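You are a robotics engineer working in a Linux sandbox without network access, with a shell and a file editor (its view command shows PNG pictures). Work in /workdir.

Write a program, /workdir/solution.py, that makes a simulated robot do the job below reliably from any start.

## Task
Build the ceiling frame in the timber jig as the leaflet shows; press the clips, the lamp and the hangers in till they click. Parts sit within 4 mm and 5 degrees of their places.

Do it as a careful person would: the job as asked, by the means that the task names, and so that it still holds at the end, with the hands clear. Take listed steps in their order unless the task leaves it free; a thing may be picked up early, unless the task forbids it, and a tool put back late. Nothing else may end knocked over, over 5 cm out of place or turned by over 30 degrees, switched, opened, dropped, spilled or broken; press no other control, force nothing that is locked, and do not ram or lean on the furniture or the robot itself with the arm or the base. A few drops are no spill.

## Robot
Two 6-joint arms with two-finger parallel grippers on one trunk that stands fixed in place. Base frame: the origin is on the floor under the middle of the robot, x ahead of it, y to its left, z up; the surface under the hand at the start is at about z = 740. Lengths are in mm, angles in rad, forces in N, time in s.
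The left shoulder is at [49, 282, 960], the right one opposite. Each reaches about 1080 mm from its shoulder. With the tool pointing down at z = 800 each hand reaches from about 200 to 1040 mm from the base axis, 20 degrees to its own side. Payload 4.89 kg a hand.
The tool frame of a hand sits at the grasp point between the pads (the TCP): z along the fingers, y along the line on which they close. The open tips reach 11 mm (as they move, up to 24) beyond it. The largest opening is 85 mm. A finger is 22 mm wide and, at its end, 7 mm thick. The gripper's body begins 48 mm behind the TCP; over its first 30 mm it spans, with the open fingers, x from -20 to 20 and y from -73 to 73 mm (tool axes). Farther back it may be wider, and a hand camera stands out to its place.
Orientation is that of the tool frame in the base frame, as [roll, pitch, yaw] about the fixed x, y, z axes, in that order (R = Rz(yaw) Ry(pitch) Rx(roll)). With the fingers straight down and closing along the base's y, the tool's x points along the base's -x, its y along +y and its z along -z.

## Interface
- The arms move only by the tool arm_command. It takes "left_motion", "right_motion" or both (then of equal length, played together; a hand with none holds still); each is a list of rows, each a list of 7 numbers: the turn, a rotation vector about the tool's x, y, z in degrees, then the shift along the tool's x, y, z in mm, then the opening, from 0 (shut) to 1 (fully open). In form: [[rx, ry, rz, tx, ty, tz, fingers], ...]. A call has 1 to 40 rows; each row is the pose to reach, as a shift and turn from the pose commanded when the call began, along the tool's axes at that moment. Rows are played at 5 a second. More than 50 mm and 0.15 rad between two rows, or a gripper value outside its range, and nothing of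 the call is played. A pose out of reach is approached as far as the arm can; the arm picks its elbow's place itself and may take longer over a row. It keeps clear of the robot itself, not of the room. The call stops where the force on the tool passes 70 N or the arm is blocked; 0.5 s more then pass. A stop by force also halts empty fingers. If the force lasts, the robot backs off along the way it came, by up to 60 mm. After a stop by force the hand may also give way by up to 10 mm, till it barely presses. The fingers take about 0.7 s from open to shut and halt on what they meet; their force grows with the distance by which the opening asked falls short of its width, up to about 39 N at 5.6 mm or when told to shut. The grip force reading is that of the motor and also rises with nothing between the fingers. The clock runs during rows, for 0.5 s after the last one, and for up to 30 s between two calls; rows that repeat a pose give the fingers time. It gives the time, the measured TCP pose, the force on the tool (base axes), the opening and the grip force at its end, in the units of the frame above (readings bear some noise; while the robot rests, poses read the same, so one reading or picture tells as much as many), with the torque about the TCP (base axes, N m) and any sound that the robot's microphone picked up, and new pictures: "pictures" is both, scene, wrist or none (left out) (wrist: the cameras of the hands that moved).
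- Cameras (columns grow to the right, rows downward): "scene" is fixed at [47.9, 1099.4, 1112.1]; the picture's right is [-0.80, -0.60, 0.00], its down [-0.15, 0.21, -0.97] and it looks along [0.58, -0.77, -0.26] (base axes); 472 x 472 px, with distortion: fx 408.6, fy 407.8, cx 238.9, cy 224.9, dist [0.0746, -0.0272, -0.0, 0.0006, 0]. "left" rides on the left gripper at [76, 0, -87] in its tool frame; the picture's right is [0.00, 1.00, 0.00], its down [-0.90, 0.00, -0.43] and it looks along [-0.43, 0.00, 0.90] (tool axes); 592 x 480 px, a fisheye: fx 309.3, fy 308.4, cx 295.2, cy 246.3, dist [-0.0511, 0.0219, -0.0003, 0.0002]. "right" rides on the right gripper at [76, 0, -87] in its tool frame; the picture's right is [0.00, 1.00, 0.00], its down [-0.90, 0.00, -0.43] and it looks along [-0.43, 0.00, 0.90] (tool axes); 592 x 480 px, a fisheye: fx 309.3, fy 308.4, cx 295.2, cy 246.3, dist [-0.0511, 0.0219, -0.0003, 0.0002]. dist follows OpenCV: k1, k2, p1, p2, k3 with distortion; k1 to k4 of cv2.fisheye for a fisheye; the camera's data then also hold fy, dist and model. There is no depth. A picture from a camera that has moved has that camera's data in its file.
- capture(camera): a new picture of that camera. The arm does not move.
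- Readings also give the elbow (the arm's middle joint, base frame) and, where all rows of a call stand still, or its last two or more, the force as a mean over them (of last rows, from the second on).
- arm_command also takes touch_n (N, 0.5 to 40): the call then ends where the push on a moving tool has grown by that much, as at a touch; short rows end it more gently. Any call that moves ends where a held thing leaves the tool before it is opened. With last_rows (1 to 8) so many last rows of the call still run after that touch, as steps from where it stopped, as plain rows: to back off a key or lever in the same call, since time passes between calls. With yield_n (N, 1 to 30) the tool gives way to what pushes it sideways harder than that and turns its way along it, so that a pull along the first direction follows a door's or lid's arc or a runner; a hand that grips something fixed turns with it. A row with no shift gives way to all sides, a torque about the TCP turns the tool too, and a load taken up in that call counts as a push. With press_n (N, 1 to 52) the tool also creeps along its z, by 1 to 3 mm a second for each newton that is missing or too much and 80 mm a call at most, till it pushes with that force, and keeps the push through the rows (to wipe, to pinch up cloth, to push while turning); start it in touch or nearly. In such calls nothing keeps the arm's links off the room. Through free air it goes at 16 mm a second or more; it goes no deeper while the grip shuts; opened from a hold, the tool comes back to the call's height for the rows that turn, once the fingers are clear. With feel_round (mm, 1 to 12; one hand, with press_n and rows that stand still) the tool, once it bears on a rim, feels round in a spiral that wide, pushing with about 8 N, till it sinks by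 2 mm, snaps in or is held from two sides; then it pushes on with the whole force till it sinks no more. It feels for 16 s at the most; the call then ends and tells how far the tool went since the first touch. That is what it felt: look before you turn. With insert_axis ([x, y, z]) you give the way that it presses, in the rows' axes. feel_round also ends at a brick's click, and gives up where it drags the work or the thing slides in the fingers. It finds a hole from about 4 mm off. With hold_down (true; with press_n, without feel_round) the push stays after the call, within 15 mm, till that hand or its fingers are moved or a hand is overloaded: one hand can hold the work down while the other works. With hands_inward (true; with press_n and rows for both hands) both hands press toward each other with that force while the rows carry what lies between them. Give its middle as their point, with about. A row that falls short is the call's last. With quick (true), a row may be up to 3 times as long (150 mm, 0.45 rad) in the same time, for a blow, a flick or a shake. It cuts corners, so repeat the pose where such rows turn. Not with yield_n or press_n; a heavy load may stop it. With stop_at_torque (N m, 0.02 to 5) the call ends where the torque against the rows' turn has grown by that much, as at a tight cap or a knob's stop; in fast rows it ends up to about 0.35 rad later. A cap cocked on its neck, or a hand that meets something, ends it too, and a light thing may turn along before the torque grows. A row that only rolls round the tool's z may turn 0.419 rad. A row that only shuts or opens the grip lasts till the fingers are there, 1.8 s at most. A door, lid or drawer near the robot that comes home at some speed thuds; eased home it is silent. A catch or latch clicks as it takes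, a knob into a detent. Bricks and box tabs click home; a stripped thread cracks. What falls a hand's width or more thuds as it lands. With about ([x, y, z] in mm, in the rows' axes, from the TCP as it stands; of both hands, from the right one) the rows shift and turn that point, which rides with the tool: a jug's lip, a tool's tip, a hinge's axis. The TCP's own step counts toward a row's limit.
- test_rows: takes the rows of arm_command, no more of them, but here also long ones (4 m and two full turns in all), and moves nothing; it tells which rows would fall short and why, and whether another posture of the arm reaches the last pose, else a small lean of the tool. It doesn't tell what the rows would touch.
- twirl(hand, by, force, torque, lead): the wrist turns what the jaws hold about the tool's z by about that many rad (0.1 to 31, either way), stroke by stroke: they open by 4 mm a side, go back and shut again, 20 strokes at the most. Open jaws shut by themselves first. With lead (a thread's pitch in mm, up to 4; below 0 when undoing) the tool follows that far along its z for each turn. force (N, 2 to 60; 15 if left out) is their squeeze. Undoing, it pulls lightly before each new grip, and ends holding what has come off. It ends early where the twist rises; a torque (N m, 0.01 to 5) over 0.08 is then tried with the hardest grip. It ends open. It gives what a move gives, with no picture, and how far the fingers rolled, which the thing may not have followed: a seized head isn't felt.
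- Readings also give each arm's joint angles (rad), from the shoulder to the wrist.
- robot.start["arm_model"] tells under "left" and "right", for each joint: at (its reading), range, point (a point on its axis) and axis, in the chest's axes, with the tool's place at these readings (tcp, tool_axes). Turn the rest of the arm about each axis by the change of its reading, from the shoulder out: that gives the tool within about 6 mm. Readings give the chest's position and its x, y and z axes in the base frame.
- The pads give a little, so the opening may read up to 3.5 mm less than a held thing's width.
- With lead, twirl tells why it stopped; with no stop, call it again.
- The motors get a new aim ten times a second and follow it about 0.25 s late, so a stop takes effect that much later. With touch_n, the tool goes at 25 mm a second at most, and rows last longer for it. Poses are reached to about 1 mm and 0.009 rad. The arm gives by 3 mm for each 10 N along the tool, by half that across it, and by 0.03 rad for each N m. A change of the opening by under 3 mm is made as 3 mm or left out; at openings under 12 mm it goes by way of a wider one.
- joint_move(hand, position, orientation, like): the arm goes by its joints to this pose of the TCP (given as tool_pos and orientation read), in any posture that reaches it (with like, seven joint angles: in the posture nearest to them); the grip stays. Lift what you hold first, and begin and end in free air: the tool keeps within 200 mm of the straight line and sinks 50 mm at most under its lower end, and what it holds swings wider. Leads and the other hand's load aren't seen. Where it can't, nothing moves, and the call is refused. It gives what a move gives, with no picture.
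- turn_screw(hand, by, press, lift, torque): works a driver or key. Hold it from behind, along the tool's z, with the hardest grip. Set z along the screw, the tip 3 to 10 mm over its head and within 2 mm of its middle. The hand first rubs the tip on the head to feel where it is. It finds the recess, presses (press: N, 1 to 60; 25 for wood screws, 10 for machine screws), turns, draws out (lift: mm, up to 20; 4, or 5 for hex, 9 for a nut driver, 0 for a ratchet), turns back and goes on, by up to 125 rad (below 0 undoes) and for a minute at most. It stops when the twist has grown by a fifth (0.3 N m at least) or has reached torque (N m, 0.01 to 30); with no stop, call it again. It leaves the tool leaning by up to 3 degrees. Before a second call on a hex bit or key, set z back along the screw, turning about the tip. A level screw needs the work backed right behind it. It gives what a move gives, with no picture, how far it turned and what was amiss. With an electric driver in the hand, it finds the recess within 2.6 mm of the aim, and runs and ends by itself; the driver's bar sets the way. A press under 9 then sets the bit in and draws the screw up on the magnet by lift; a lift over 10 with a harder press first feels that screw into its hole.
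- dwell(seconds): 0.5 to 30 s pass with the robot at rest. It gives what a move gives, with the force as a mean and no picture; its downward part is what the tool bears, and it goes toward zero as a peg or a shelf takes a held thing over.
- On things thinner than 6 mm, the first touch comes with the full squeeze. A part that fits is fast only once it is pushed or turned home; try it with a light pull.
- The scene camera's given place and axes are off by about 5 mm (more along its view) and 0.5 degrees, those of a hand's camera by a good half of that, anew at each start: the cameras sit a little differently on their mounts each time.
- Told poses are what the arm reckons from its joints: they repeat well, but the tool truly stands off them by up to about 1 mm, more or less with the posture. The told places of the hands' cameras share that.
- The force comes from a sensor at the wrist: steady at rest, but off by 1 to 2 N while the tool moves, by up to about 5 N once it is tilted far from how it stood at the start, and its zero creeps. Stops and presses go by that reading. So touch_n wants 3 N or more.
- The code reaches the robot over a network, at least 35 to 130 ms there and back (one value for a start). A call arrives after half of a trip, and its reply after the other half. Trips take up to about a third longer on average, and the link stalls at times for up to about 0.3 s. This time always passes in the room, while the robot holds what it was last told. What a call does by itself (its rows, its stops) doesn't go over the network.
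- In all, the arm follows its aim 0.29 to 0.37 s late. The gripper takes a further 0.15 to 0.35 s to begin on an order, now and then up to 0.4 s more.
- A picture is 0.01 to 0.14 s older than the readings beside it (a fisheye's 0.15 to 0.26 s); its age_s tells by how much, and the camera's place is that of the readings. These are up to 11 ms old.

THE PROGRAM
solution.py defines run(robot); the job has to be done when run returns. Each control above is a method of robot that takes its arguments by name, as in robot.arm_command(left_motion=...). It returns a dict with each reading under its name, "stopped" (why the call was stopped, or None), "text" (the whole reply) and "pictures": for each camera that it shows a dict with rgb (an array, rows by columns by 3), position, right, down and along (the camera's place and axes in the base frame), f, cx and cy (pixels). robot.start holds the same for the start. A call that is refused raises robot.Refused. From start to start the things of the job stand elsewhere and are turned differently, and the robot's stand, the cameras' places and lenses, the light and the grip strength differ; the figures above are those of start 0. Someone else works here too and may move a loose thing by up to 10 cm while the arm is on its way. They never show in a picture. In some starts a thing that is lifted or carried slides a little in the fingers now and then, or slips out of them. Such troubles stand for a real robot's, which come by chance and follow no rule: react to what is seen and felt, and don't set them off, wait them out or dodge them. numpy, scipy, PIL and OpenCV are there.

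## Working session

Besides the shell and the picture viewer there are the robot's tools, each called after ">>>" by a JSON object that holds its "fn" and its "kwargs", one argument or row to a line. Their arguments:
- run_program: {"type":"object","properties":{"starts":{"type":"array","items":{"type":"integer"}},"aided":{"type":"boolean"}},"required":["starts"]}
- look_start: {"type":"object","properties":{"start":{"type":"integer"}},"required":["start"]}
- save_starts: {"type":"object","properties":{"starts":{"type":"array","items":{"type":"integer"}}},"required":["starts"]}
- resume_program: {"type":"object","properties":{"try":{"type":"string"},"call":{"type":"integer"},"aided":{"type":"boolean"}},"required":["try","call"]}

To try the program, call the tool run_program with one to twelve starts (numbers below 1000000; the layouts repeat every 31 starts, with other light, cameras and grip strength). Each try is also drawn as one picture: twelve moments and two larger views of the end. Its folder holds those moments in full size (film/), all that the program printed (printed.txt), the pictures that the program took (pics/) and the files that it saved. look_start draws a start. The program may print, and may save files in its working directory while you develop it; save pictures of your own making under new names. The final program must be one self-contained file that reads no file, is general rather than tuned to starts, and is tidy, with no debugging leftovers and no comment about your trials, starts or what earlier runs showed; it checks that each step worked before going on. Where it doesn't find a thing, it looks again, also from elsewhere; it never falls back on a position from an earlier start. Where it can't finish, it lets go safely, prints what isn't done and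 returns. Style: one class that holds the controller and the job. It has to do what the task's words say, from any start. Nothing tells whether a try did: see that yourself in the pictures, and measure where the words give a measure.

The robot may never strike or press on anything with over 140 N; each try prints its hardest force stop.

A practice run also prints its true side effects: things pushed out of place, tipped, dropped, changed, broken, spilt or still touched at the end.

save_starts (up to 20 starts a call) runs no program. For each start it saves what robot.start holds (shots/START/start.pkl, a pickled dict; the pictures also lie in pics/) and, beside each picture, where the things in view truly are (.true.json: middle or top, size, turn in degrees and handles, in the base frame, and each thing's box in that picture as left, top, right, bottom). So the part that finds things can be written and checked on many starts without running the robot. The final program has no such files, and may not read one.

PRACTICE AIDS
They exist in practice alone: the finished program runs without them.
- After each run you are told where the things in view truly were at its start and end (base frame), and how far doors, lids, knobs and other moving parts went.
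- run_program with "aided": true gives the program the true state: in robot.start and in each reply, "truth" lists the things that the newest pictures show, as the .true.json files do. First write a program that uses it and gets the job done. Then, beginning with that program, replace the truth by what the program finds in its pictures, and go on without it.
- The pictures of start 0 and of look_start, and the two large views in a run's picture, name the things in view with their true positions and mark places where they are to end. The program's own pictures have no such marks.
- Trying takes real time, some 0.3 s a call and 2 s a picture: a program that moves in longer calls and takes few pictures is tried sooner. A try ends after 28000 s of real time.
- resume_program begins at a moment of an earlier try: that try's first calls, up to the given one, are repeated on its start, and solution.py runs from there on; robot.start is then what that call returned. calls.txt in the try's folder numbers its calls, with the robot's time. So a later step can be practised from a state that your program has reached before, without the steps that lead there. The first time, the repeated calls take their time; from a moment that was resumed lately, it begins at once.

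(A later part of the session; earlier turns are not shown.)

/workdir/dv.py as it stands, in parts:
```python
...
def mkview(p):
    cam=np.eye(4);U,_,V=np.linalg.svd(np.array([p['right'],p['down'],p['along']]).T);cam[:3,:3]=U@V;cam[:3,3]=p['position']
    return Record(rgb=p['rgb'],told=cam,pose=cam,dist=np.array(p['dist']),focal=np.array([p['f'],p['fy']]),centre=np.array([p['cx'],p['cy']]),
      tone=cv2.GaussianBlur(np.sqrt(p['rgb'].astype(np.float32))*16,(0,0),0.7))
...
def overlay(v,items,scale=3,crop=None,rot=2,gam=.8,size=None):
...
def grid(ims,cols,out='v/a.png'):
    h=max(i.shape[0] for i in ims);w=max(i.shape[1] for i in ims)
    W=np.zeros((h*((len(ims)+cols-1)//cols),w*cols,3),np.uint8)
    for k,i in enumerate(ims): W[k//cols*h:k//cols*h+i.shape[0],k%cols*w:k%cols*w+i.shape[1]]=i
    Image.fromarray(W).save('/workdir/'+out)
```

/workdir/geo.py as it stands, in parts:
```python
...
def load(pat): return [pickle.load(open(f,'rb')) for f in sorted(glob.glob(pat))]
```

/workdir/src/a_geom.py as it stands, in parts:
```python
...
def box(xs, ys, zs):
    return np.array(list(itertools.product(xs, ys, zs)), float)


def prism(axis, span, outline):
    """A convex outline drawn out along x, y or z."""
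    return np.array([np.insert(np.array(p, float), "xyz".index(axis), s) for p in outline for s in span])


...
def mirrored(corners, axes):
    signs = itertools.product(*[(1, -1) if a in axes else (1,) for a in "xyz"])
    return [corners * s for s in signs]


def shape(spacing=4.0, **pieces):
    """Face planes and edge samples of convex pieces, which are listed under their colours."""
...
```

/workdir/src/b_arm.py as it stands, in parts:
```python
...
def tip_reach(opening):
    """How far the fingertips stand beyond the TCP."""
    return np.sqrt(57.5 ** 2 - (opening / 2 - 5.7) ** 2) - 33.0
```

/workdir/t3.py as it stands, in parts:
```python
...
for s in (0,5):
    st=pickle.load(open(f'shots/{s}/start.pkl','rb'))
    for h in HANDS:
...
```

```bash
cd /workdir; cat dv.py; cat dims.py; cat exp.py; cat solution.py
```

```text
# dev helpers
import sys,pickle,glob
sys.path.insert(0,'/workdir/src')
from a_geom import *
from PIL import Image
from scipy.optimize import least_squares
np.set_printoptions(precision=2,suppress=True,linewidth=220)
def mkview(p):
    cam=np.eye(4);U,_,V=np.linalg.svd(np.array([p['right'],p['down'],p['along']]).T);cam[:3,:3]=U@V;cam[:3,3]=p['position']
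    return Record(rgb=p['rgb'],told=cam,pose=cam,dist=np.array(p['dist']),focal=np.array([p['f'],p['fy']]),centre=np.array([p['cx'],p['cy']]),
      tone=cv2.GaussianBlur(np.sqrt(p['rgb'].astype(np.float32))*16,(0,0),0.7))
def loadv(pat): return [mkview(pickle.load(open(f,'rb'))['pic']) for f in sorted(glob.glob(pat))]
def overlay(v,items,scale=3,crop=None,rot=2,gam=.8,size=None):
    im=cv2.resize((255*(v.rgb/255.)**gam).astype(np.uint8),None,fx=scale,fy=scale,interpolation=cv2.INTER_CUBIC);allp=[]
    for body,pose in items:
        T=inverse(v.pose)@pose;i=outline(body,inverse(T)[:3,3]);uv=(project(v,apply(T,body.points[i]))+.5)*scale-.5;allp.append(uv)
        for u in uv:
            if np.abs(u).max()<5000: cv2.circle(im,tuple(np.round(u*16).astype(int).tolist()),20,(255,0,0),-1,cv2.LINE_AA,4)
    if size:
        a=allp[0];c=((a.min(0)+a.max(0))/2).astype(int);im=np.pad(im,((size,size),(size,size),(0,0)));c=np.clip(c,0,np.array(v.rgb.shape[1::-1])*scale).astype(int)+size;im=im[c[1]-size//2:c[1]+size//2,c[0]-size//2:c[0]+size//2]
    return np.rot90(im,rot).copy()
def grid(ims,cols,out='v/a.png'):
    h=max(i.shape[0] for i in ims);w=max(i.shape[1] for i in ims)
    W=np.zeros((h*((len(ims)+cols-1)//cols),w*cols,3),np.uint8)
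    for k,i in enumerate(ims): W[k//cols*h:k//cols*h+i.shape[0],k%cols*w:k%cols*w+i.shape[1]]=i
    Image.fromarray(W).save('/workdir/'+out)
from dv import *
def jig(d):
    b,lo,hi=d['board'],d['low'],d['high'];c=d['ch'];cz=d['cz']
    w=[box((-d['bx'],d['bx']),(-d['by'],d['by']),(0,b))]
    p,o=d['p'],d['o']
    w+=mirrored(prism('x',(70-o,70+o),[(d['le'],b),(d['le'],lo-cz),(d['le']+c,lo),(d['leo'],lo),(d['leo'],b)]),'xy')
    w+=mirrored(prism('y',(75-o,75+o),[(d['be'],b),(d['be'],hi-cz),(d['be']+c,hi),(d['beo'],hi),(d['beo'],b)]),'xy')
    for s in(1,-1):
        w+=mirrored(prism('y',(d['ls'],d['le']),[(70+s*p,b),(70+s*p,lo-cz),(70+s*(p+c),lo),(70+s*o,lo),(70+s*o,b)]),'xy')
        w+=mirrored(prism('x',(d['bs'],d['be']),[(75+s*p,b),(75+s*p,hi-cz),(75+s*(p+c),hi),(75+s*o,hi),(75+s*o,b)]),'xy')
    bolt=barrel([(d['br'],b),(d['br'],d['bz'])],6)+(d['box'],d['boy'],0)
    return dict(wood=w,steel=mirrored(bolt,'xy'))
JIG=dict(board=10,low=26,high=52,ch=3,cz=5,bx=135,by=155,p=31,o=41,le=141,leo=153,be=121,beo=133,ls=123,bs=103,br=4.6,bz=13,box=124,boy=140)
def blue(d):
    L=120;t=d['t'];w=d['w'];h=d['h']
    def u(xs): return [box(xs,(-w,w),(0,t))]+mirrored(box(xs,(w-t,w),(t,h-t)),'y')+mirrored(box(xs,(w-d['lip'],w),(h-t,h)),'y')
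    e=d['L']-d['e']
    return dict(steel=u((-e,e)),blue=u((e,d['L']))+u((-d['L'],-e)))
BLUE=dict(t=1.5,w=30,h=27,lip=5,e=20,L=120)
def clip(d):
    a,b,h,t=d['a'],d['b'],d['h'],d['t']
    return dict(yellow=[box((-a,a),(-b,b),(h-t,h))]+mirrored(box((a-t,a),(-b,b),(d['s'],h-t)),'x')+mirrored(prism('x',(a-t,a),[(s*y,z) for s in(1,-1) for y,z in((d['b2'],d['s']),(d['b2'],d['s2']),(d['b3'],0))]),'x'))
CLIP=dict(a=33.5,b=27,h=40.5,t=2,s=12,b2=23.5,s2=5,b3=19)
def bracket(d):
    return dict(white=[box((-d['a'],d['a']),(-d['b'],d['b']),(d['z0'],d['z1']))]+mirrored(box((-d['la'],d['la']),(d['lb0'],d['lb']),(0,d['z0'])),'y')+hoop(d['ri'],d['ro'],(d['z1'],d['h']),24))
BRACKET=dict(a=40,b=50,z0=10,z1=12,la=37,lb0=46,lb=48,ri=24,ro=28,h=26)
def lamp(d):
    return dict(steel=[barrel([(d['r0'],0),(d['r'],d['z0']),(d['r'],d['z1'])],24)],black=[barrel([(d['rf'],d['z1']),(d['rf'],d['z2'])],24),barrel([(d['rb'],d['z2']),(d['rb'],d['h'])],24)])
LAMP=dict(r0=19,r=23,z0=5,z1=35,rf=27,z2=39,rb=22,h=69)
def hanger(d):
    a=d['a']
    foot=prism('x',(-a,a),[(s*y,z) for s in(1,-1) for y,z in((d['f0'],0),(d['f1'],d['fz']),(d['f1'],d['z0']))])
    eye=[apply(shift(0,0,d['ez'])@turn('x',90),p) for p in hoop(d['ei'],d['eo'],(-1.8,1.8),12)]
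    return dict(black=[foot],steel=[box((-a,a),(-d['pw'],d['pw']),(d['z0'],d['z1'])),box((-a,a),(-d['b'],d['b']),(d['z2'],d['z3']))]+mirrored(box((-a,a),(d['g'],d['b']),(d['z1'],d['z2'])),'y')+[barrel([(d['rr'],d['z3']),(d['rr'],d['ez']-d['eo'])],12)]+eye,
        green=[box((-d['ga'],d['ga']),(-d['g'],d['g']),(d['z1'],d['z2']))])
HANGER=dict(a=16,f0=19,f1=25,fz=8,z0=14,z1=16,pw=28,b=17,g=15,z2=53,z3=55,ga=15,rr=2.5,ez=110,ei=6,eo=10)
def edgepts(build,d):
    # fixed sampling: edges by vertex pairs
    P=build(d);return np.vstack([s for v in P.values() for s in v])
def bary(body):
    # each edge sample as a blend of two corners
    C=body.corners;out=[]
    offs=np.cumsum([0]+[len(p) for p in body.pieces]);k=0
    for p,t in zip(body.points,body.along):
        while True:
            Q=body.pieces[k]-p;s=Q@t;on=np.linalg.norm(Q-s[:,None]*t,axis=1)<1e-3
            if (on&(s<0)).any() and (on&(s>0)).any(): break
            k+=1
        a=np.flatnonzero(on&(s<0))[0];b=np.flatnonzero(on&(s>0))[0];out.append((offs[k]+a,offs[k]+b,-s[a]/(s[b]-s[a])))
    o=np.array(out);return o[:,0].astype(int),o[:,1].astype(int),o[:,2:]
def match(v,body,pose,R,dark):
    T=inverse(v.pose)@pose;i=outline(body,inverse(T)[:3,3]);uv=project(v,apply(T,body.points[i]));t=unit(project(v,apply(T,body.points[i]+.5*body.along[i]))-uv);n=t[:,::-1]*(1,-1)
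    s=np.arange(-R-1,R+1.01,.25);pr=sample(v.tone,uv[:,None]+s[None,:,None]*n[:,None]);g=np.linalg.norm(pr[:,6:]-pr[:,:-6],axis=2);s=s[3:-3]
    pk=(g[:,1:-1]>=g[:,:-2])&(g[:,1:-1]>=g[:,2:]);sc=np.where(pk,g[:,1:-1]*np.exp(-(s[1:-1]/R)**2),0);k=sc.argmax(1)
    ok=(sc.max(1)>9)&(uv>8).all(1)&(uv<(584,472)).all(1)&(np.linalg.norm(uv-v.centre,axis=1)<320)
    if dark: ok&=pr.mean(2).min(1)>dark
    return i[ok],(uv+s[1:-1][k,None]*n)[ok],n[ok]
def solve(objs,cams,Rs=(8,5,3,2,2,1.5),free=True,calib=True):
    # objs: Record(build,d,free,pose,dof,views,dark); cams: dict name->6vec
    for R in Rs:
        M=[]
        for o in objs:
            body=shape(3,**o.build(o.d));o.body=body;a,b,w=bary(body)
            for v in o.views:
                v.pose=v.told@nudge(cams[v.cam]+v.own);i,uv,n=match(v,body,o.pose,R,o.dark);M.append((o,v,a[i],b[i],w[i],uv,n))
        V=list({id(v):v for o in objs for v in o.views}.values())
        def unpack(x):
            k=0;C={};O={};W={}
            for c in cams: C[c]=cams[c]+x[k:k+6]*calib;k+=6
            for v in V: W[id(v)]=v.own+np.r_[x[k:k+3],0,0,0];k+=3
            for o in objs:
                dx=np.zeros(6);dx[o.dof]=x[k:k+len(o.dof)];k+=len(o.dof);d=dict(o.d)
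                for f in (o.free if free else []): d[f]+=x[k];k+=1
                T=o.pose.copy();T[:3,:3]=nudge(dx)[:3,:3]@T[:3,:3];T[:3,3]+=dx[:3];O[id(o)]=(T,d)
            return C,O,W,k
        def res(x):
            C,O,W,_=unpack(x);r=[];P={id(o):apply(O[id(o)][0],edgepts(o.build,O[id(o)][1])) for o in objs}
            for o,v,a,b,w,uv,n in M:
                p=P[id(o)];p=p[a]*(1-w)+p[b]*w;r.append(((project(v,apply(inverse(v.told@nudge(C[v.cam]+W[id(v)])),p))-uv)*n).sum(1))
            return np.concatenate(r+[x*.3]+[C[c]/(3,3,3,.3,.3,.3) for c in C]+[W[k][:3]*4 for k in W])
        n=unpack(np.zeros(999))[3];x=np.zeros(n)
        r0=res(x);J=np.array([(res(np.eye(n)[k]*.01)-r0)/.01 for k in range(n)]).T;m=sum(len(e[2]) for e in M)
        for _ in range(8):
            r=r0+J@x;w=1/(1+(r/(R/4))**2);w[m:]=1;x=np.linalg.solve(J.T@(J*w[:,None]),-J.T@(w*r0))
        C,O,W,_=unpack(x);cams.update(C)
        for v in V: v.own=W[id(v)]
        for o in objs: o.pose,o.d=O[id(o)]
    for o in objs:
        o.body=shape(3,**o.build(o.d))
        for v in o.views: v.pose=v.told@nudge(cams[v.cam]+v.own)
        print(o.build.__name__,as_nudge(o.pose),{k:round(float(x),1) for k,x in o.d.items()})
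    print(cams,np.median(np.abs(r[:m])))
if __name__=='__main__':
    S=loadv('runs/005_start0/snap*.pkl')
    for k,v in enumerate(S): v.cam='L' if k<15 else 'R';v.own=np.zeros(6)
    cams=dict(L=np.array([-.7,-.5,3.3,-.36,.23,-.26]),R=np.zeros(6))
    J=Record(build=jig,d=dict(JIG),free=list(JIG),pose=shift(586.3,98.6,740),dof=[0,1,5],views=S[:8],dark=105)
    H=Record(build=hanger,d=dict(HANGER),free=[k for k in HANGER if k!='a'],pose=shift(605,326,756)@turn('z',-28)@turn('y',90)@shift(0,0,-60),dof=[0,1,5],views=S[8:12],dark=0)
    Bl=Record(build=blue,d=dict(BLUE),free=['t','lip','e'],pose=shift(616,589,740)@turn('z',136),dof=[0,1,5],views=S[13:15],dark=105)
    Bk=Record(build=bracket,d=dict(BRACKET),free=[k for k in BRACKET if k not in 'ab'],pose=shift(652,-261,740)@turn('z',99),dof=[0,1,5],views=S[15:18],dark=0)
    C=Record(build=clip,d=dict(CLIP),free=list(CLIP),pose=shift(625,-390,740)@turn('z',84),dof=[0,1,5],views=S[22:25],dark=0)
    Lm=Record(build=lamp,d=dict(LAMP),free=list(LAMP),pose=shift(795,-327,767)@turn('z',-92)@turn('y',83)@shift(0,0,-35),dof=[0,1,2,3,4,5],views=S[18:22],dark=0)
    objs=[J,H,Bl,Bk,C,Lm]
    solve(objs,cams,Rs=(10,8,5,3),free=False);solve(objs,cams,Rs=(5,4,3,3,2,2))
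    pickle.dump([(o.d,o.pose) for o in objs]+[cams],open('dims.pkl','wb'))
    grid([overlay(v,[(o.body,o.pose)],2.2,size=470) for o in (H,Bk,C,Lm) for v in o.views]+[overlay(S[14],[(Bl.body,Bl.pose)],1,size=470)],4)
    grid([overlay(v,[(J.body,J.pose)],1.6) for v in (S[2],S[5])],2,'v/b.png')
exec(open('/workdir/src/a_geom.py').read()+open('/workdir/src/b_arm.py').read())
import pickle,re
np.set_printoptions(precision=1,suppress=True,linewidth=200)
class X:
    def __init__(s,r):
        s.r=r;s.last=r.start;s.aim={h:s.pose(h) for h in HANDS};s.g={h:85. for h in HANDS};s.n=0
    def pose(s,h):
        T=shift(*s.last[h+'_tool_pos']);T[:3,:3]=Rotation.from_euler('xyz',s.last[h+'_orientation']).as_matrix();return T
    def path(s,h,A,B,step=40):
        qa,qb=posture(h,A)[0][0],posture(h,B)[0][0]
        n=int(max(1,np.ceil(np.linalg.norm(A[:3,3]-B[:3,3])/step),np.ceil(np.abs(qb-qa)[[0,4,5]].sum()/.12+abs((qb-qa)@[0,1,1,-1,0,0])/.12) if apart(A,B)[1]>3 else 1))
        out=[]
        for k in range(1,n+1):
            T=tool_axes(h,qa+(qb-qa)*k/n) if apart(A,B)[1]>3 else B.copy();T[:3,3]=A[:3,3]+(B[:3,3]-A[:3,3])*k/n;out.append(T)
        out[-1]=B;return out
    def play(s,h,P,tag='',**k):
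        for i in range(0,len(P),36):
            rows=[]
            for T in P[i:i+36]:
                d=as_nudge(inverse(s.aim[h])@T);rows.append([float(x) for x in np.r_[d[3:],d[:3],s.g[h]/85]])
            s.last=s.r.arm_command(**{h+'_motion':rows},**k)
            s.aim[h]=s.pose(h) if s.last['stopped'] else P[i:i+36][-1]
        m=s.pose(h);ex={a:b for a,b in s.last.items() if not a.startswith(('left','right','chest')) and a not in('text','pictures','truth','stopped','time')}
        print(tag,h[0],m[:3,3],'err',m[:3,3]-P[-1][:3,3],'%.2f'%apart(m,P[-1])[1],s.last['stopped'] or '','F',s.last[h+'_ft_force'],s.last[h+'_torque'],'w',s.last[h+'_grip_width'],s.last[h+'_finger_force'],ex or '')
    def go(s,h,T,step=40,hold=0,tag='',**k): s.play(h,s.path(h,s.aim[h],T,step)+[T]*hold,tag,**k)
    def grip(s,h,w): s.g[h]=w;s.play(h,[s.aim[h]],'grip')
    def snap(s,h,name=''):
        r=s.r.capture(camera=h)
        pickle.dump(dict(pic=r['pictures'][h],tool=s.pose(h),w=s.last[h+'_grip_width'],truth=r.get('truth')),open(f'snap{s.n:03d}{name}.pkl','wb')); s.n+=1
        return r.get('truth')
def grasp(p,yaw,tilt,flip,w,beyond): return shift(*p)@turn('z',yaw)@turn('y',tilt)@DOWN@turn('z',flip)@shift(0,0,-(tip_reach(w)-beyond))
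J=shift(585.5,101,740)@turn('z',-.04)
def job(x,h,name,P,G,Q,w,carry,press):
    print('==',name)
    up=lambda T,z:shift(0,0,z)@T
    at=lambda T,z:shift(0,0,z-T[2,3])@T
    x.go(h,at(x.aim[h],max(carry,x.aim[h][2,3])));x.g[h]=min(85,w+25)
    x.go(h,at(P@G,carry));x.go(h,up(P@G,55),hold=2);x.snap(h,name+'_pre')
    x.go(h,P@G,15,touch_n=6,tag='down');x.grip(h,0);x.go(h,at(P@G,carry),25)
    x.go(h,at(Q@G,carry));x.go(h,up(Q@G,45),hold=2,tag='over');x.snap(h,name+'_over')
    x.go(h,up(Q@G,-3),5,touch_n=6,tag='touch')
    if press:
        for k in range(2):
            x.go(h,up(Q@G,-14),3,touch_n=press,tag='press')
            print([l for l in x.last['text'].split('\n') if not l.startswith(('left','right','chest'))])
    x.grip(h,min(85,w+12));x.go(h,up(Q@G,70),hold=2)
    t=x.snap(h,name+'_done');print([(a['name'],a['centre'],a['yaw'],a['tilt'],a['foot_top_z']) for a in t if np.linalg.norm(np.array(a['centre'][:2])-Q[:2,3])<30])
import sys
sys.path.insert(0,'/workdir')
from exp import *
def run(robot):
    x=X(robot);out=[]
    for h in HANDS: out.append(dict(pic=robot.start['pictures'][h],tool=x.pose(h),hand=h,w=85.))
    for L,R,t in (((580,200),(580,-420),0),((580,560),(580,-80),0),((820,560),(820,-80),0),((820,300),(820,-400),0)):
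        P={h:x.path(h,x.pose(h),shift(*p,1060)@turn('y',-t)@DOWN) for h,p in zip(HANDS,(L,R))}
        n=max(map(len,P.values()))+2;k={}
        for h in HANDS:
            rows=[]
            for T in P[h]+[P[h][-1]]*(n-len(P[h])):
                d=as_nudge(inverse(x.pose(h))@T);rows.append([float(v) for v in np.r_[d[3:],d[:3],1]])
            k[h+'_motion']=rows
        x.last=robot.arm_command(pictures='wrist',**k)
        for h in HANDS: out.append(dict(pic=x.last['pictures'][h],tool=x.pose(h),hand=h,w=85.))
        if x.last['stopped']: print(x.last['stopped'])
    pickle.dump(out,open('survey.pkl','wb'))
```

```bash
cd /workdir; cat > t4.py <<'E'
from dv import *
import sys
for s in sys.argv[1:]:
    S=pickle.load(open(f'runs/007_start{s}/survey.pkl','rb'))
    grid([np.rot90(d['pic']['rgb'],2)[::1,::1] for d in S[1:]],3,f'v/s{s}.png')
E
python t4.py 0 5; head -c 1800 summ.txt; python -c "
import pickle
d=pickle.load(open('/workdir/dims.pkl','rb'))
for x in d[:-1]: print({k:round(float(v),1) for k,v in x[0].items()})
"
```

```text
== 0 [690.1, 237.2, 1011.1] [636.8, -351.3, 1004.8] [-0.2, -0.1, 960.0] [  47.9 1099.4 1112.1]
    blue-ended channel [583.0, -120.0, 753.0] [240.0, 60.0, 27.0] 177.0 0 [740.0, 767.0] 
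    blue-ended channel [616.0, 589.0, 753.0] [240.0, 60.0, 27.0] 136.0 0 [740.0, 767.0] 
    ceiling hanger [605.0, 326.0, 756.0] [32.0, 56.0, 120.0] -15.0 90 [740.0, 772.0] 
    ceiling hanger [812.0, -113.0, 756.0] [32.0, 56.0, 120.0] -12.0 90 [740.0, 772.0] 
    cross clip [430.0, -210.0, 760.0] [67.0, 54.0, 41.0] -1.0 0 [740.0, 781.0] 
    cross clip [447.0, -391.0, 760.0] [67.0, 54.0, 41.0] 167.0 0 [740.0, 781.0] 
    cross clip [519.0, -254.0, 760.0] [67.0, 54.0, 41.0] -70.0 0 [740.0, 781.0] 
    cross clip [625.0, -390.0, 760.0] [67.0, 54.0, 41.0] 84.0 0 [740.0, 781.0] 
    lamp bracket [652.0, -261.0, 753.0] [80.0, 100.0, 26.0] 99.0 0 [740.0, 766.0] 
    leaflet [873.0, 173.0, 873.0] [420.0, 193.0, 265.0] -89.0 0 [740.0, 1005.0] 
    long channel [570.0, 414.0, 753.0] [280.0, 60.0, 27.0] 1.0 0 [740.0, 767.0] 
    long channel [884.0, 568.0, 753.0] [280.0, 60.0, 27.0] 109.0 0 [740.0, 767.0] 
    spot lamp [795.0, -327.0, 767.0] [54.0, 54.0, 70.0] 83.0 83 [736.0, 798.0] 
== 1 [635.8, 225.9, 1015.9] [493.7, -351.5, 1030.4] [0.0, 0.1, 960.0] [  -28.3 -1145.   2082.4]
    blue-ended channel [648.0, -114.0, 753.0] [240.0, 60.0, 27.0] -1.0 0 [740.0, 767.0] 
    blue-ended channel [755.0, 585.0, 753.0] [240.0, 60.0, 27.0] -75.0 0 [740.0, 767.0] 
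    ceiling hanger [611.0, 638.0, 756.0] [32.0, 56.0, 120.0] -1.0 90 [740.0, 772.0] 
    ceiling hanger [836.0, -147.0, 756.0] [32.0, 56.0, 120.0] -75.0 90 [740.0, 772.0] 
    cross clip [532.0, -366.0, 760.0] [67.0, 54.0, 41.0] 36.0 0 [740.0, 781.0] 
    cross clip [647.0, -430.0, 760.0] [67.0, 54.0, 41.0] 69.0 0 [740.0, 781.0] 
    cross clip [6{'board': 12.9, 'low': 25.7, 'high': 52.9, 'ch': 2.9, 'cz': 6.2, 'bx': 136.3, 'by': 156.3, 'p': 30.9, 'o': 40.9, 'le': 140.9, 'leo': 153.1, 'be': 120.8, 'beo': 132.9, 'ls': 124.0, 'bs': 104.0, 'br': 4.0, 'bz': 14.5, 'box': 124.2, 'boy': 140.3}
{'a': 16.0, 'f0': 19.2, 'f1': 23.3, 'fz': 6.9, 'z0': 13.9, 'z1': 16.5, 'pw': 28.0, 'b': 16.2, 'g': 14.6, 'z2': 52.6, 'z3': 52.6, 'ga': 15.9, 'rr': 1.7, 'ez': 110.7, 'ei': 8.8, 'eo': 9.0}
{'t': 0.2, 'w': 30.0, 'h': 27.0, 'lip': 5.9, 'e': 20.1, 'L': 120.0}
{'a': 40.0, 'b': 50.0, 'z0': 11.1, 'z1': 10.9, 'la': 36.0, 'lb0': 47.3, 'lb': 49.6, 'ri': 23.2, 'ro': 27.7, 'h': 25.8}
{'a': 32.5, 'b': 26.8, 'h': 39.4, 't': 0.0, 's': 11.2, 'b2': 23.0, 's2': 5.5, 'b3': 18.3}
{'r0': 14.0, 'r': 22.3, 'z0': 4.0, 'z1': 34.2, 'rf': 25.0, 'z2': 38.3, 'rb': 22.7, 'h': 67.9}
```

View /workdir/v/s5.png

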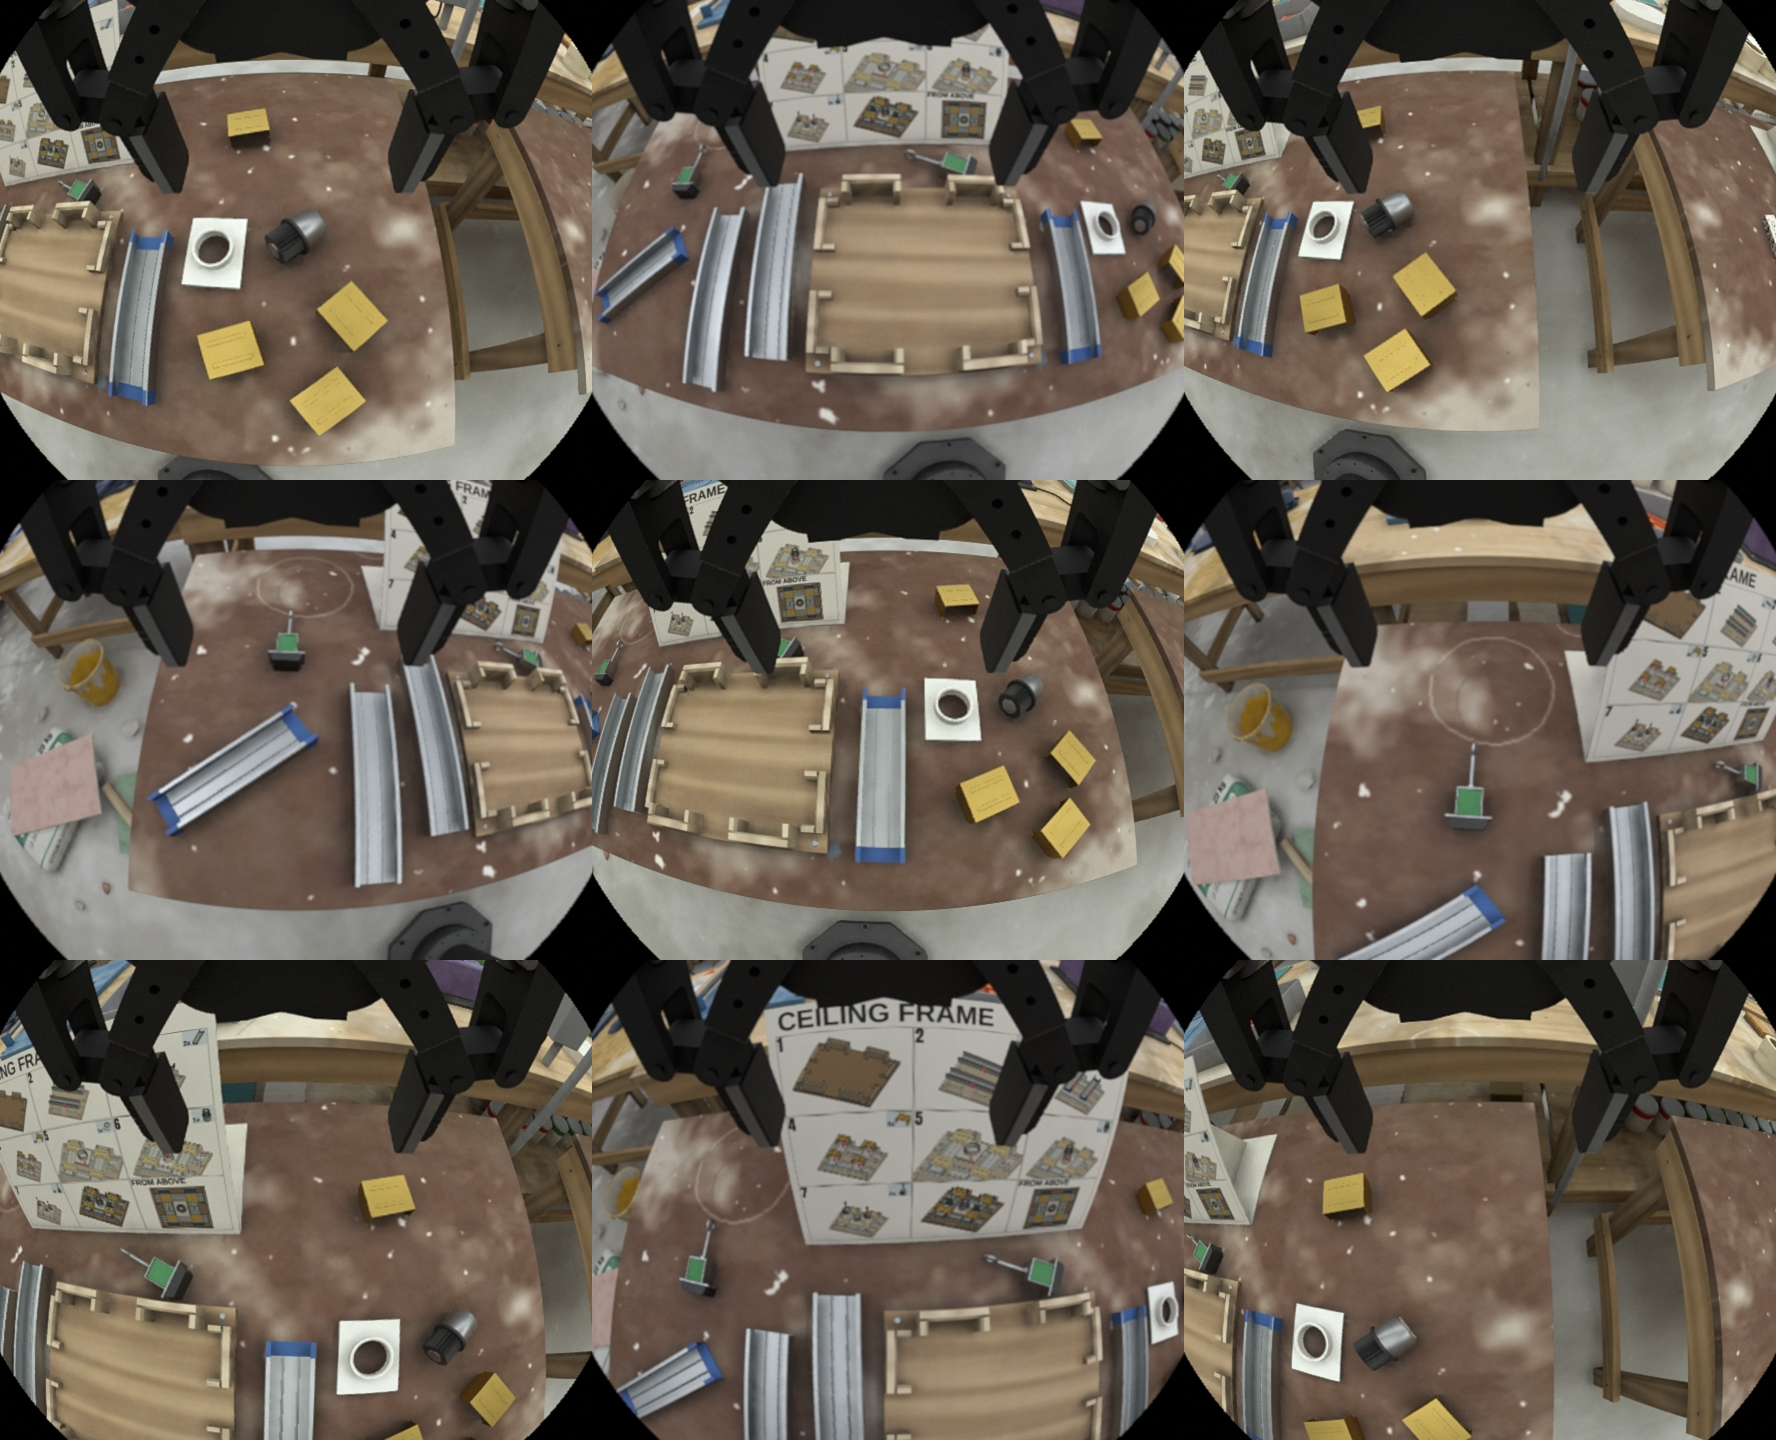

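```bash
cd /workdir; cat > t5.py <<'E'
from dv import *
ims=[]
for s in range(31):
    S=pickle.load(open(f'shots/{s}/start.pkl','rb'))
    im=np.rot90(S['pictures']['right']['rgb'],2)[100:].copy()
    im=cv2.resize(im,None,fx=.6,fy=.6,interpolation=cv2.INTER_AREA);cv2.putText(im,str(s),(5,20),0,.7,(255,0,0),2)
    ims.append(im)
grid(ims,5)
E
python t5.py
```

```text
(no output)
```

View /workdir/v/a.png

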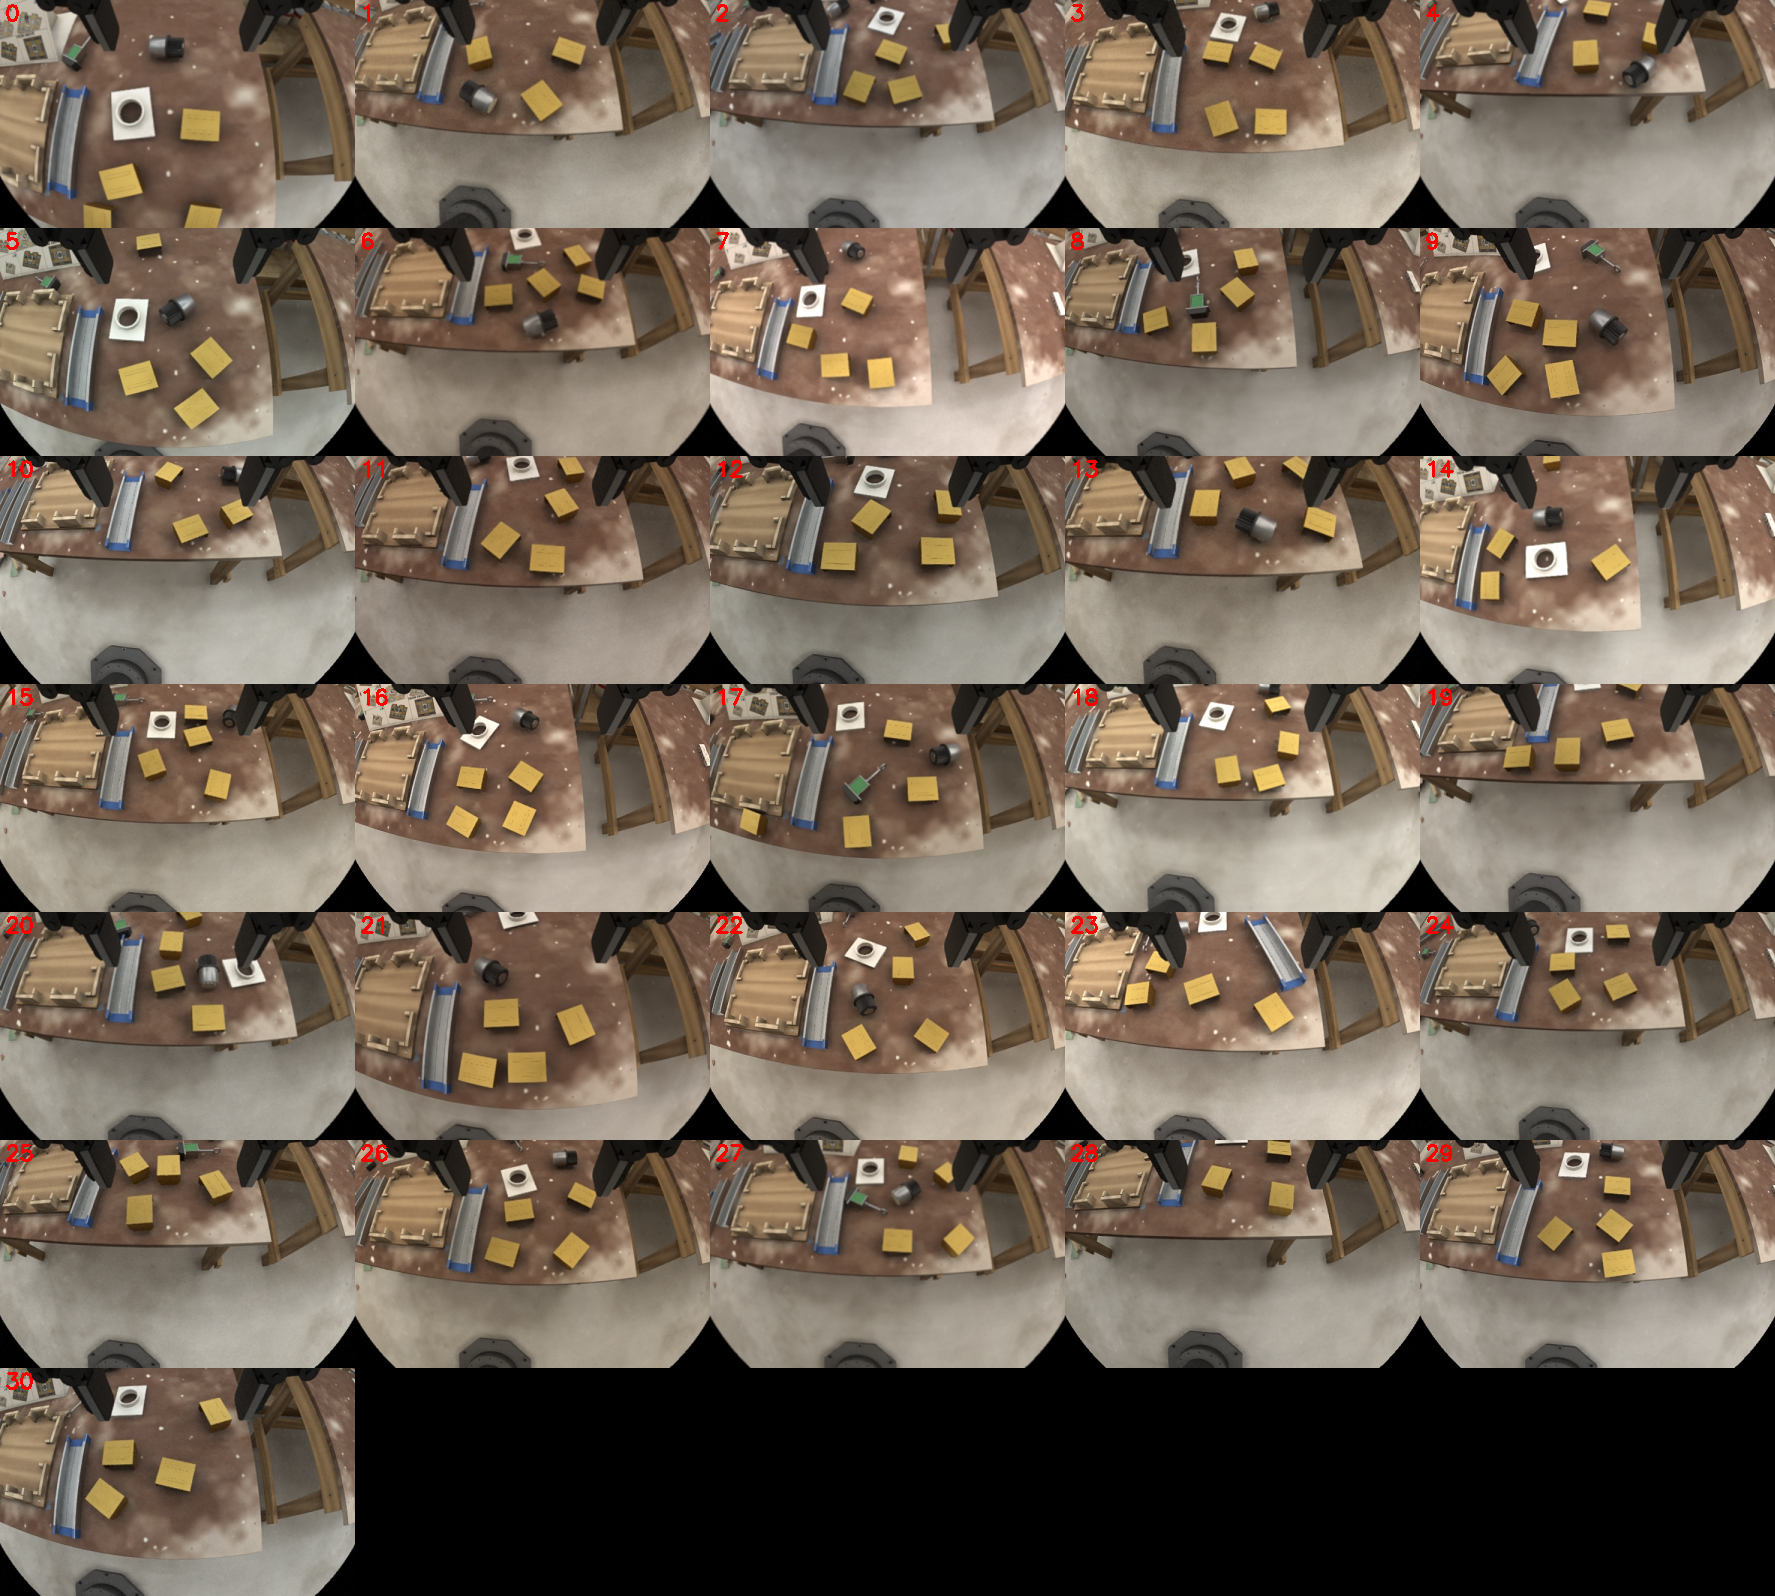

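```bash
cd /workdir; ls runs/006_start0 | head -60 | tr '\n' ' '; cat > t6.py <<'E'
from dv import *
from b_arm_dev import *
def gripper(opening):
    half,tip=opening/2,tip_reach(opening)
    pivot=np.array([half+7.7,tip-44.5])
    swing=np.arctan2(44.0,37.0)
    finger=[box((-11,11),(half,half+7.5),(tip-37.5,tip)),
            prism('x',(-13.5,13.5),[(half+7,tip-18),(half+15,tip-30),(half+31,tip-51),(half+27,tip-57),(half+2,tip-50),(half+2,tip-38)]),
            prism('x',(-19.5,19.5),[pivot+(-6,4),pivot+(2,6),pivot+(6,-3),(19,-83),(7,-77)]),
            prism('x',(-13.5,13.5),[(half+31,tip-51),(half+19,tip-51),(38,-92),(min(half+32,70),-92)])]
    return [m for f in finger for m in mirrored(f,'y')]+[prism('y',(-38,38),[(-17,-63),(17,-63),(37,-80),(37,-130),(-37,-130),(-37,-80)])]
ims=[]
for f in sorted(glob.glob('runs/006_start0/snap*.pkl')):
    d=pickle.load(open(f,'rb'));print(f[-20:],d['w'],end='; ')
fs=sorted(glob.glob('runs/006_start0/snap*.pkl'))
seen=set()
for f in fs+sorted(glob.glob('runs/005_start0/snap*.pkl')):
    d=pickle.load(open(f,'rb'))
    if round(d['w']/8) in seen: continue
    seen.add(round(d['w']/8));v=mkview(d['pic'])
    ims.append(overlay(v,[(shape(2,black=gripper(d['w'])),d['tool'])],1.5,gam=.5)[:450])
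grid(ims,2)
E
cat > b_arm_dev.py <<'E'
exec(open('/workdir/src/a_geom.py').read()+open('/workdir/src/b_arm.py').read())
E
python t6.py
```

```text
calls.txt film film.png pics printed.txt snap000long_pre.pkl snap001long_over.pkl snap002long_done.pkl snap003long_pre.pkl snap004long_over.pkl snap005long_done.pkl snap006blue_pre.pkl snap007blue_over.pkl snap008blue_done.pkl snap009blue_pre.pkl snap010blue_over.pkl snap011blue_done.pkl snap012clip_pre.pkl snap013clip_over.pkl snap014clip_done.pkl snap015clip_pre.pkl snap016clip_over.pkl snap017clip_done.pkl snap018clip_pre.pkl snap019clip_over.pkl snap020clip_done.pkl snap021clip_pre.pkl snap022clip_over.pkl snap023clip_done.pkl snap024bracket_pre.pkl snap025bracket_over.pkl snap026bracket_done.pkl solution.py /snap000long_pre.pkl 85.2; snap001long_over.pkl 0.0; snap002long_done.pkl 72.0; /snap003long_pre.pkl 84.8; snap004long_over.pkl 0.0; snap005long_done.pkl 72.0; /snap006blue_pre.pkl 84.8; snap007blue_over.pkl 60.0; snap008blue_done.pkl 72.4; /snap009blue_pre.pkl 85.2; snap010blue_over.pkl 60.0; snap011blue_done.pkl 72.4; /snap012clip_pre.pkl 85.2; snap013clip_over.pkl 66.4; snap014clip_done.pkl 77.6; /snap015clip_pre.pkl 85.2; snap016clip_over.pkl 66.4; snap017clip_done.pkl 77.6; /snap018clip_pre.pkl 85.2; snap019clip_over.pkl 66.4; snap020clip_done.pkl 77.6; /snap021clip_pre.pkl 85.2; snap022clip_over.pkl 66.4; snap023clip_done.pkl 77.6; ap024bracket_pre.pkl 81.6; p025bracket_over.pkl 0.0; p026bracket_done.pkl 68.0; Traceback (most recent call last):
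  File "/workdir/t6.py", line 19, in <module>
    if round(d['w']/8) in seen: continue
             ~^^^^^
KeyError: 'w'
```

View /workdir/v/a.png

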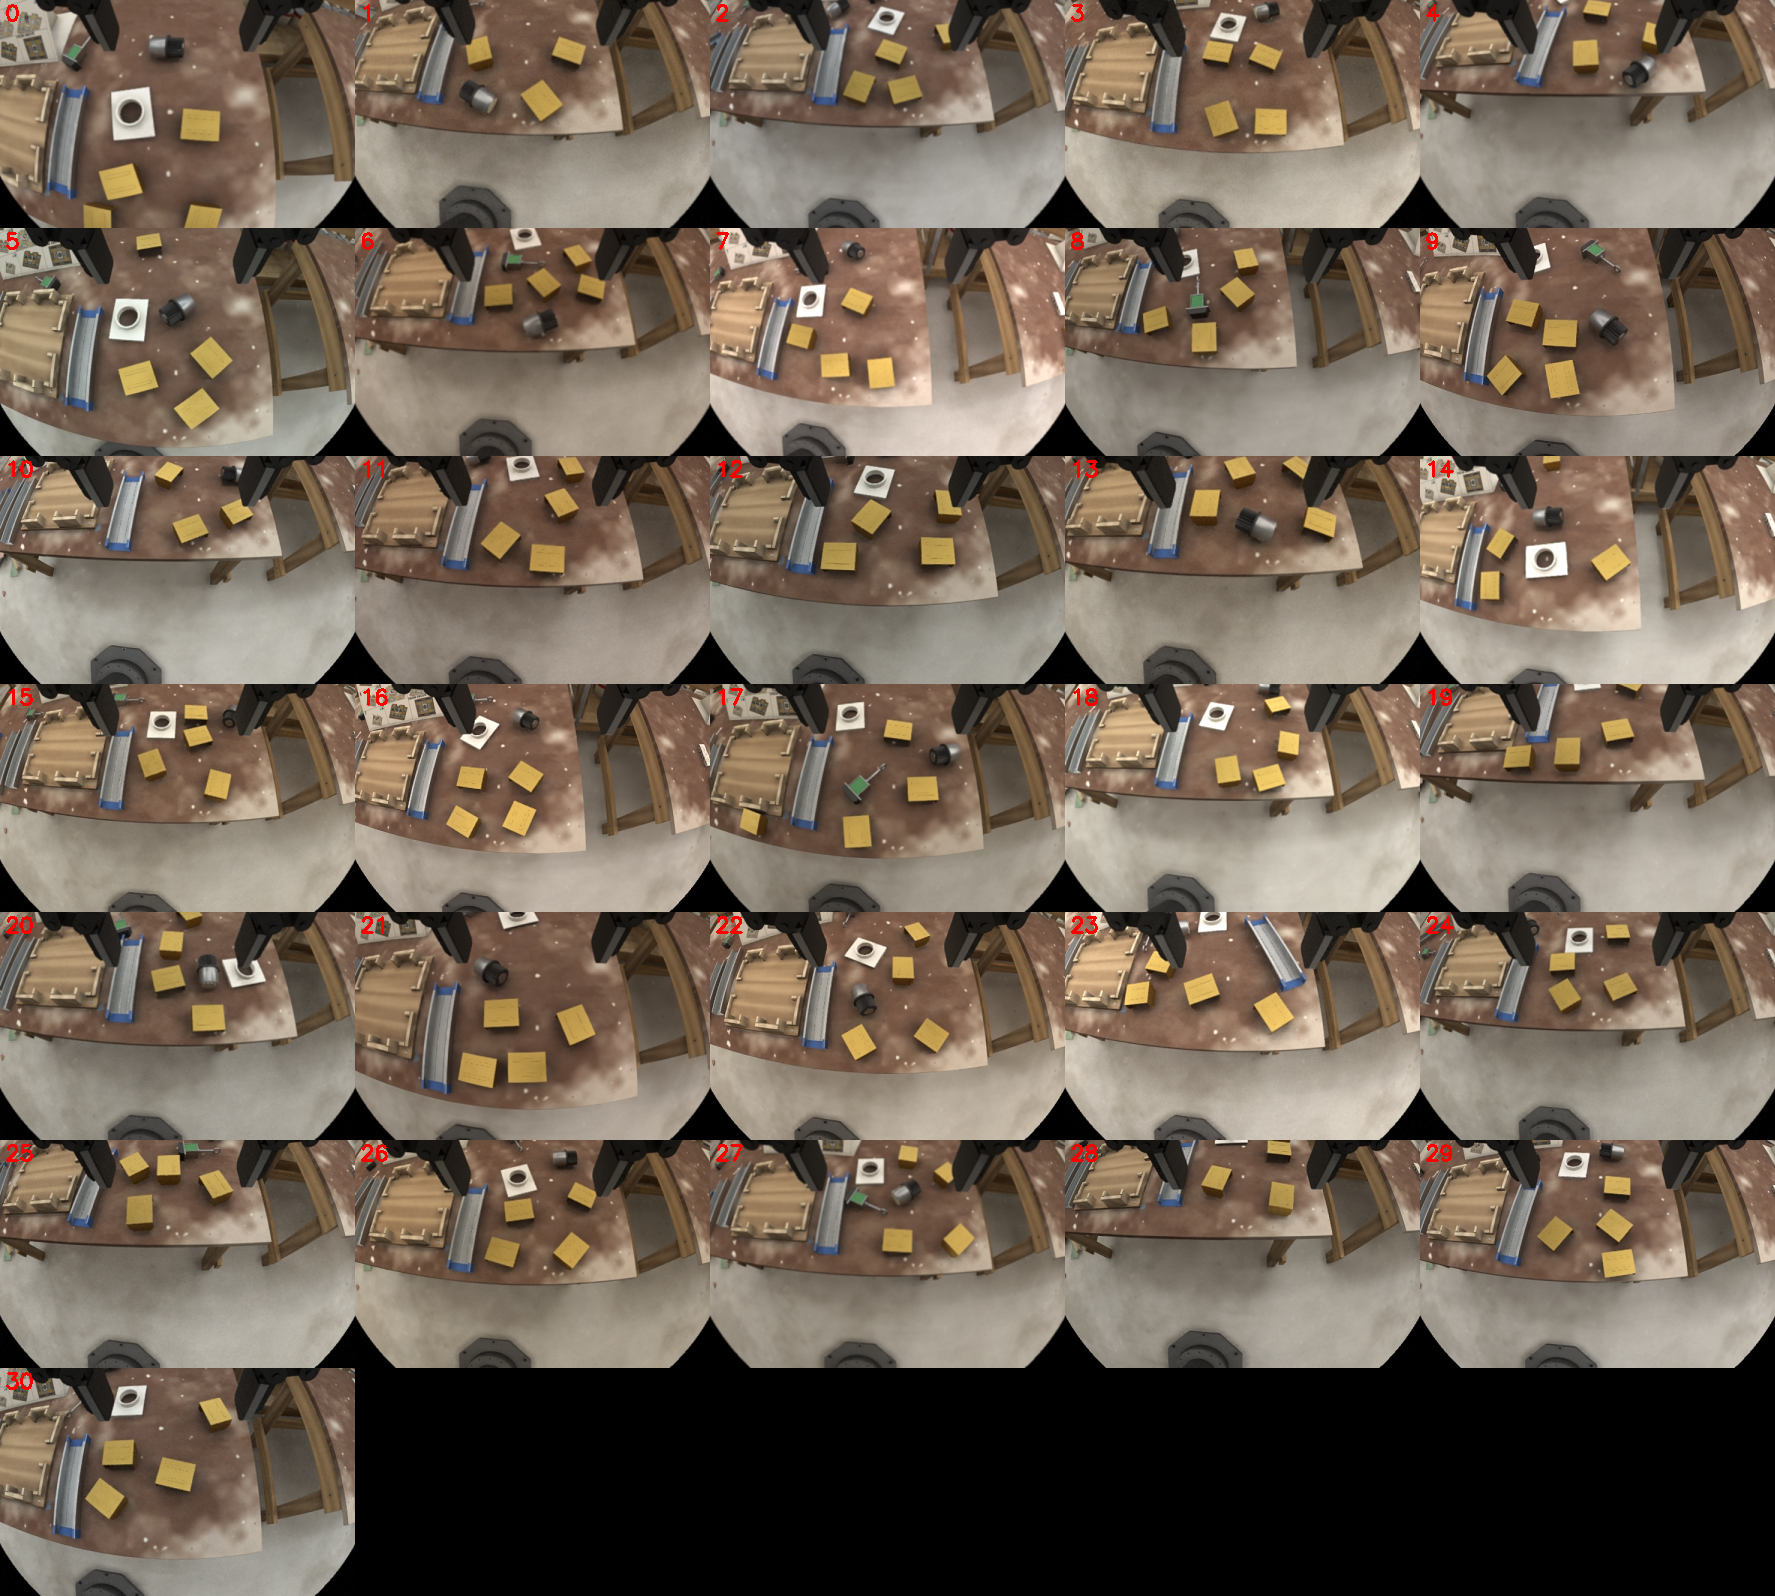

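```bash
cd /workdir; sed -i "s/^for f in fs+sorted.*/for f in [fs[0],fs[1],fs[7],fs[13]]:/; /in seen: continue/d; /print(f\[-20/d; /^for f in sorted/d" t6.py; python t6.py && echo ok
```

```text
ok
```

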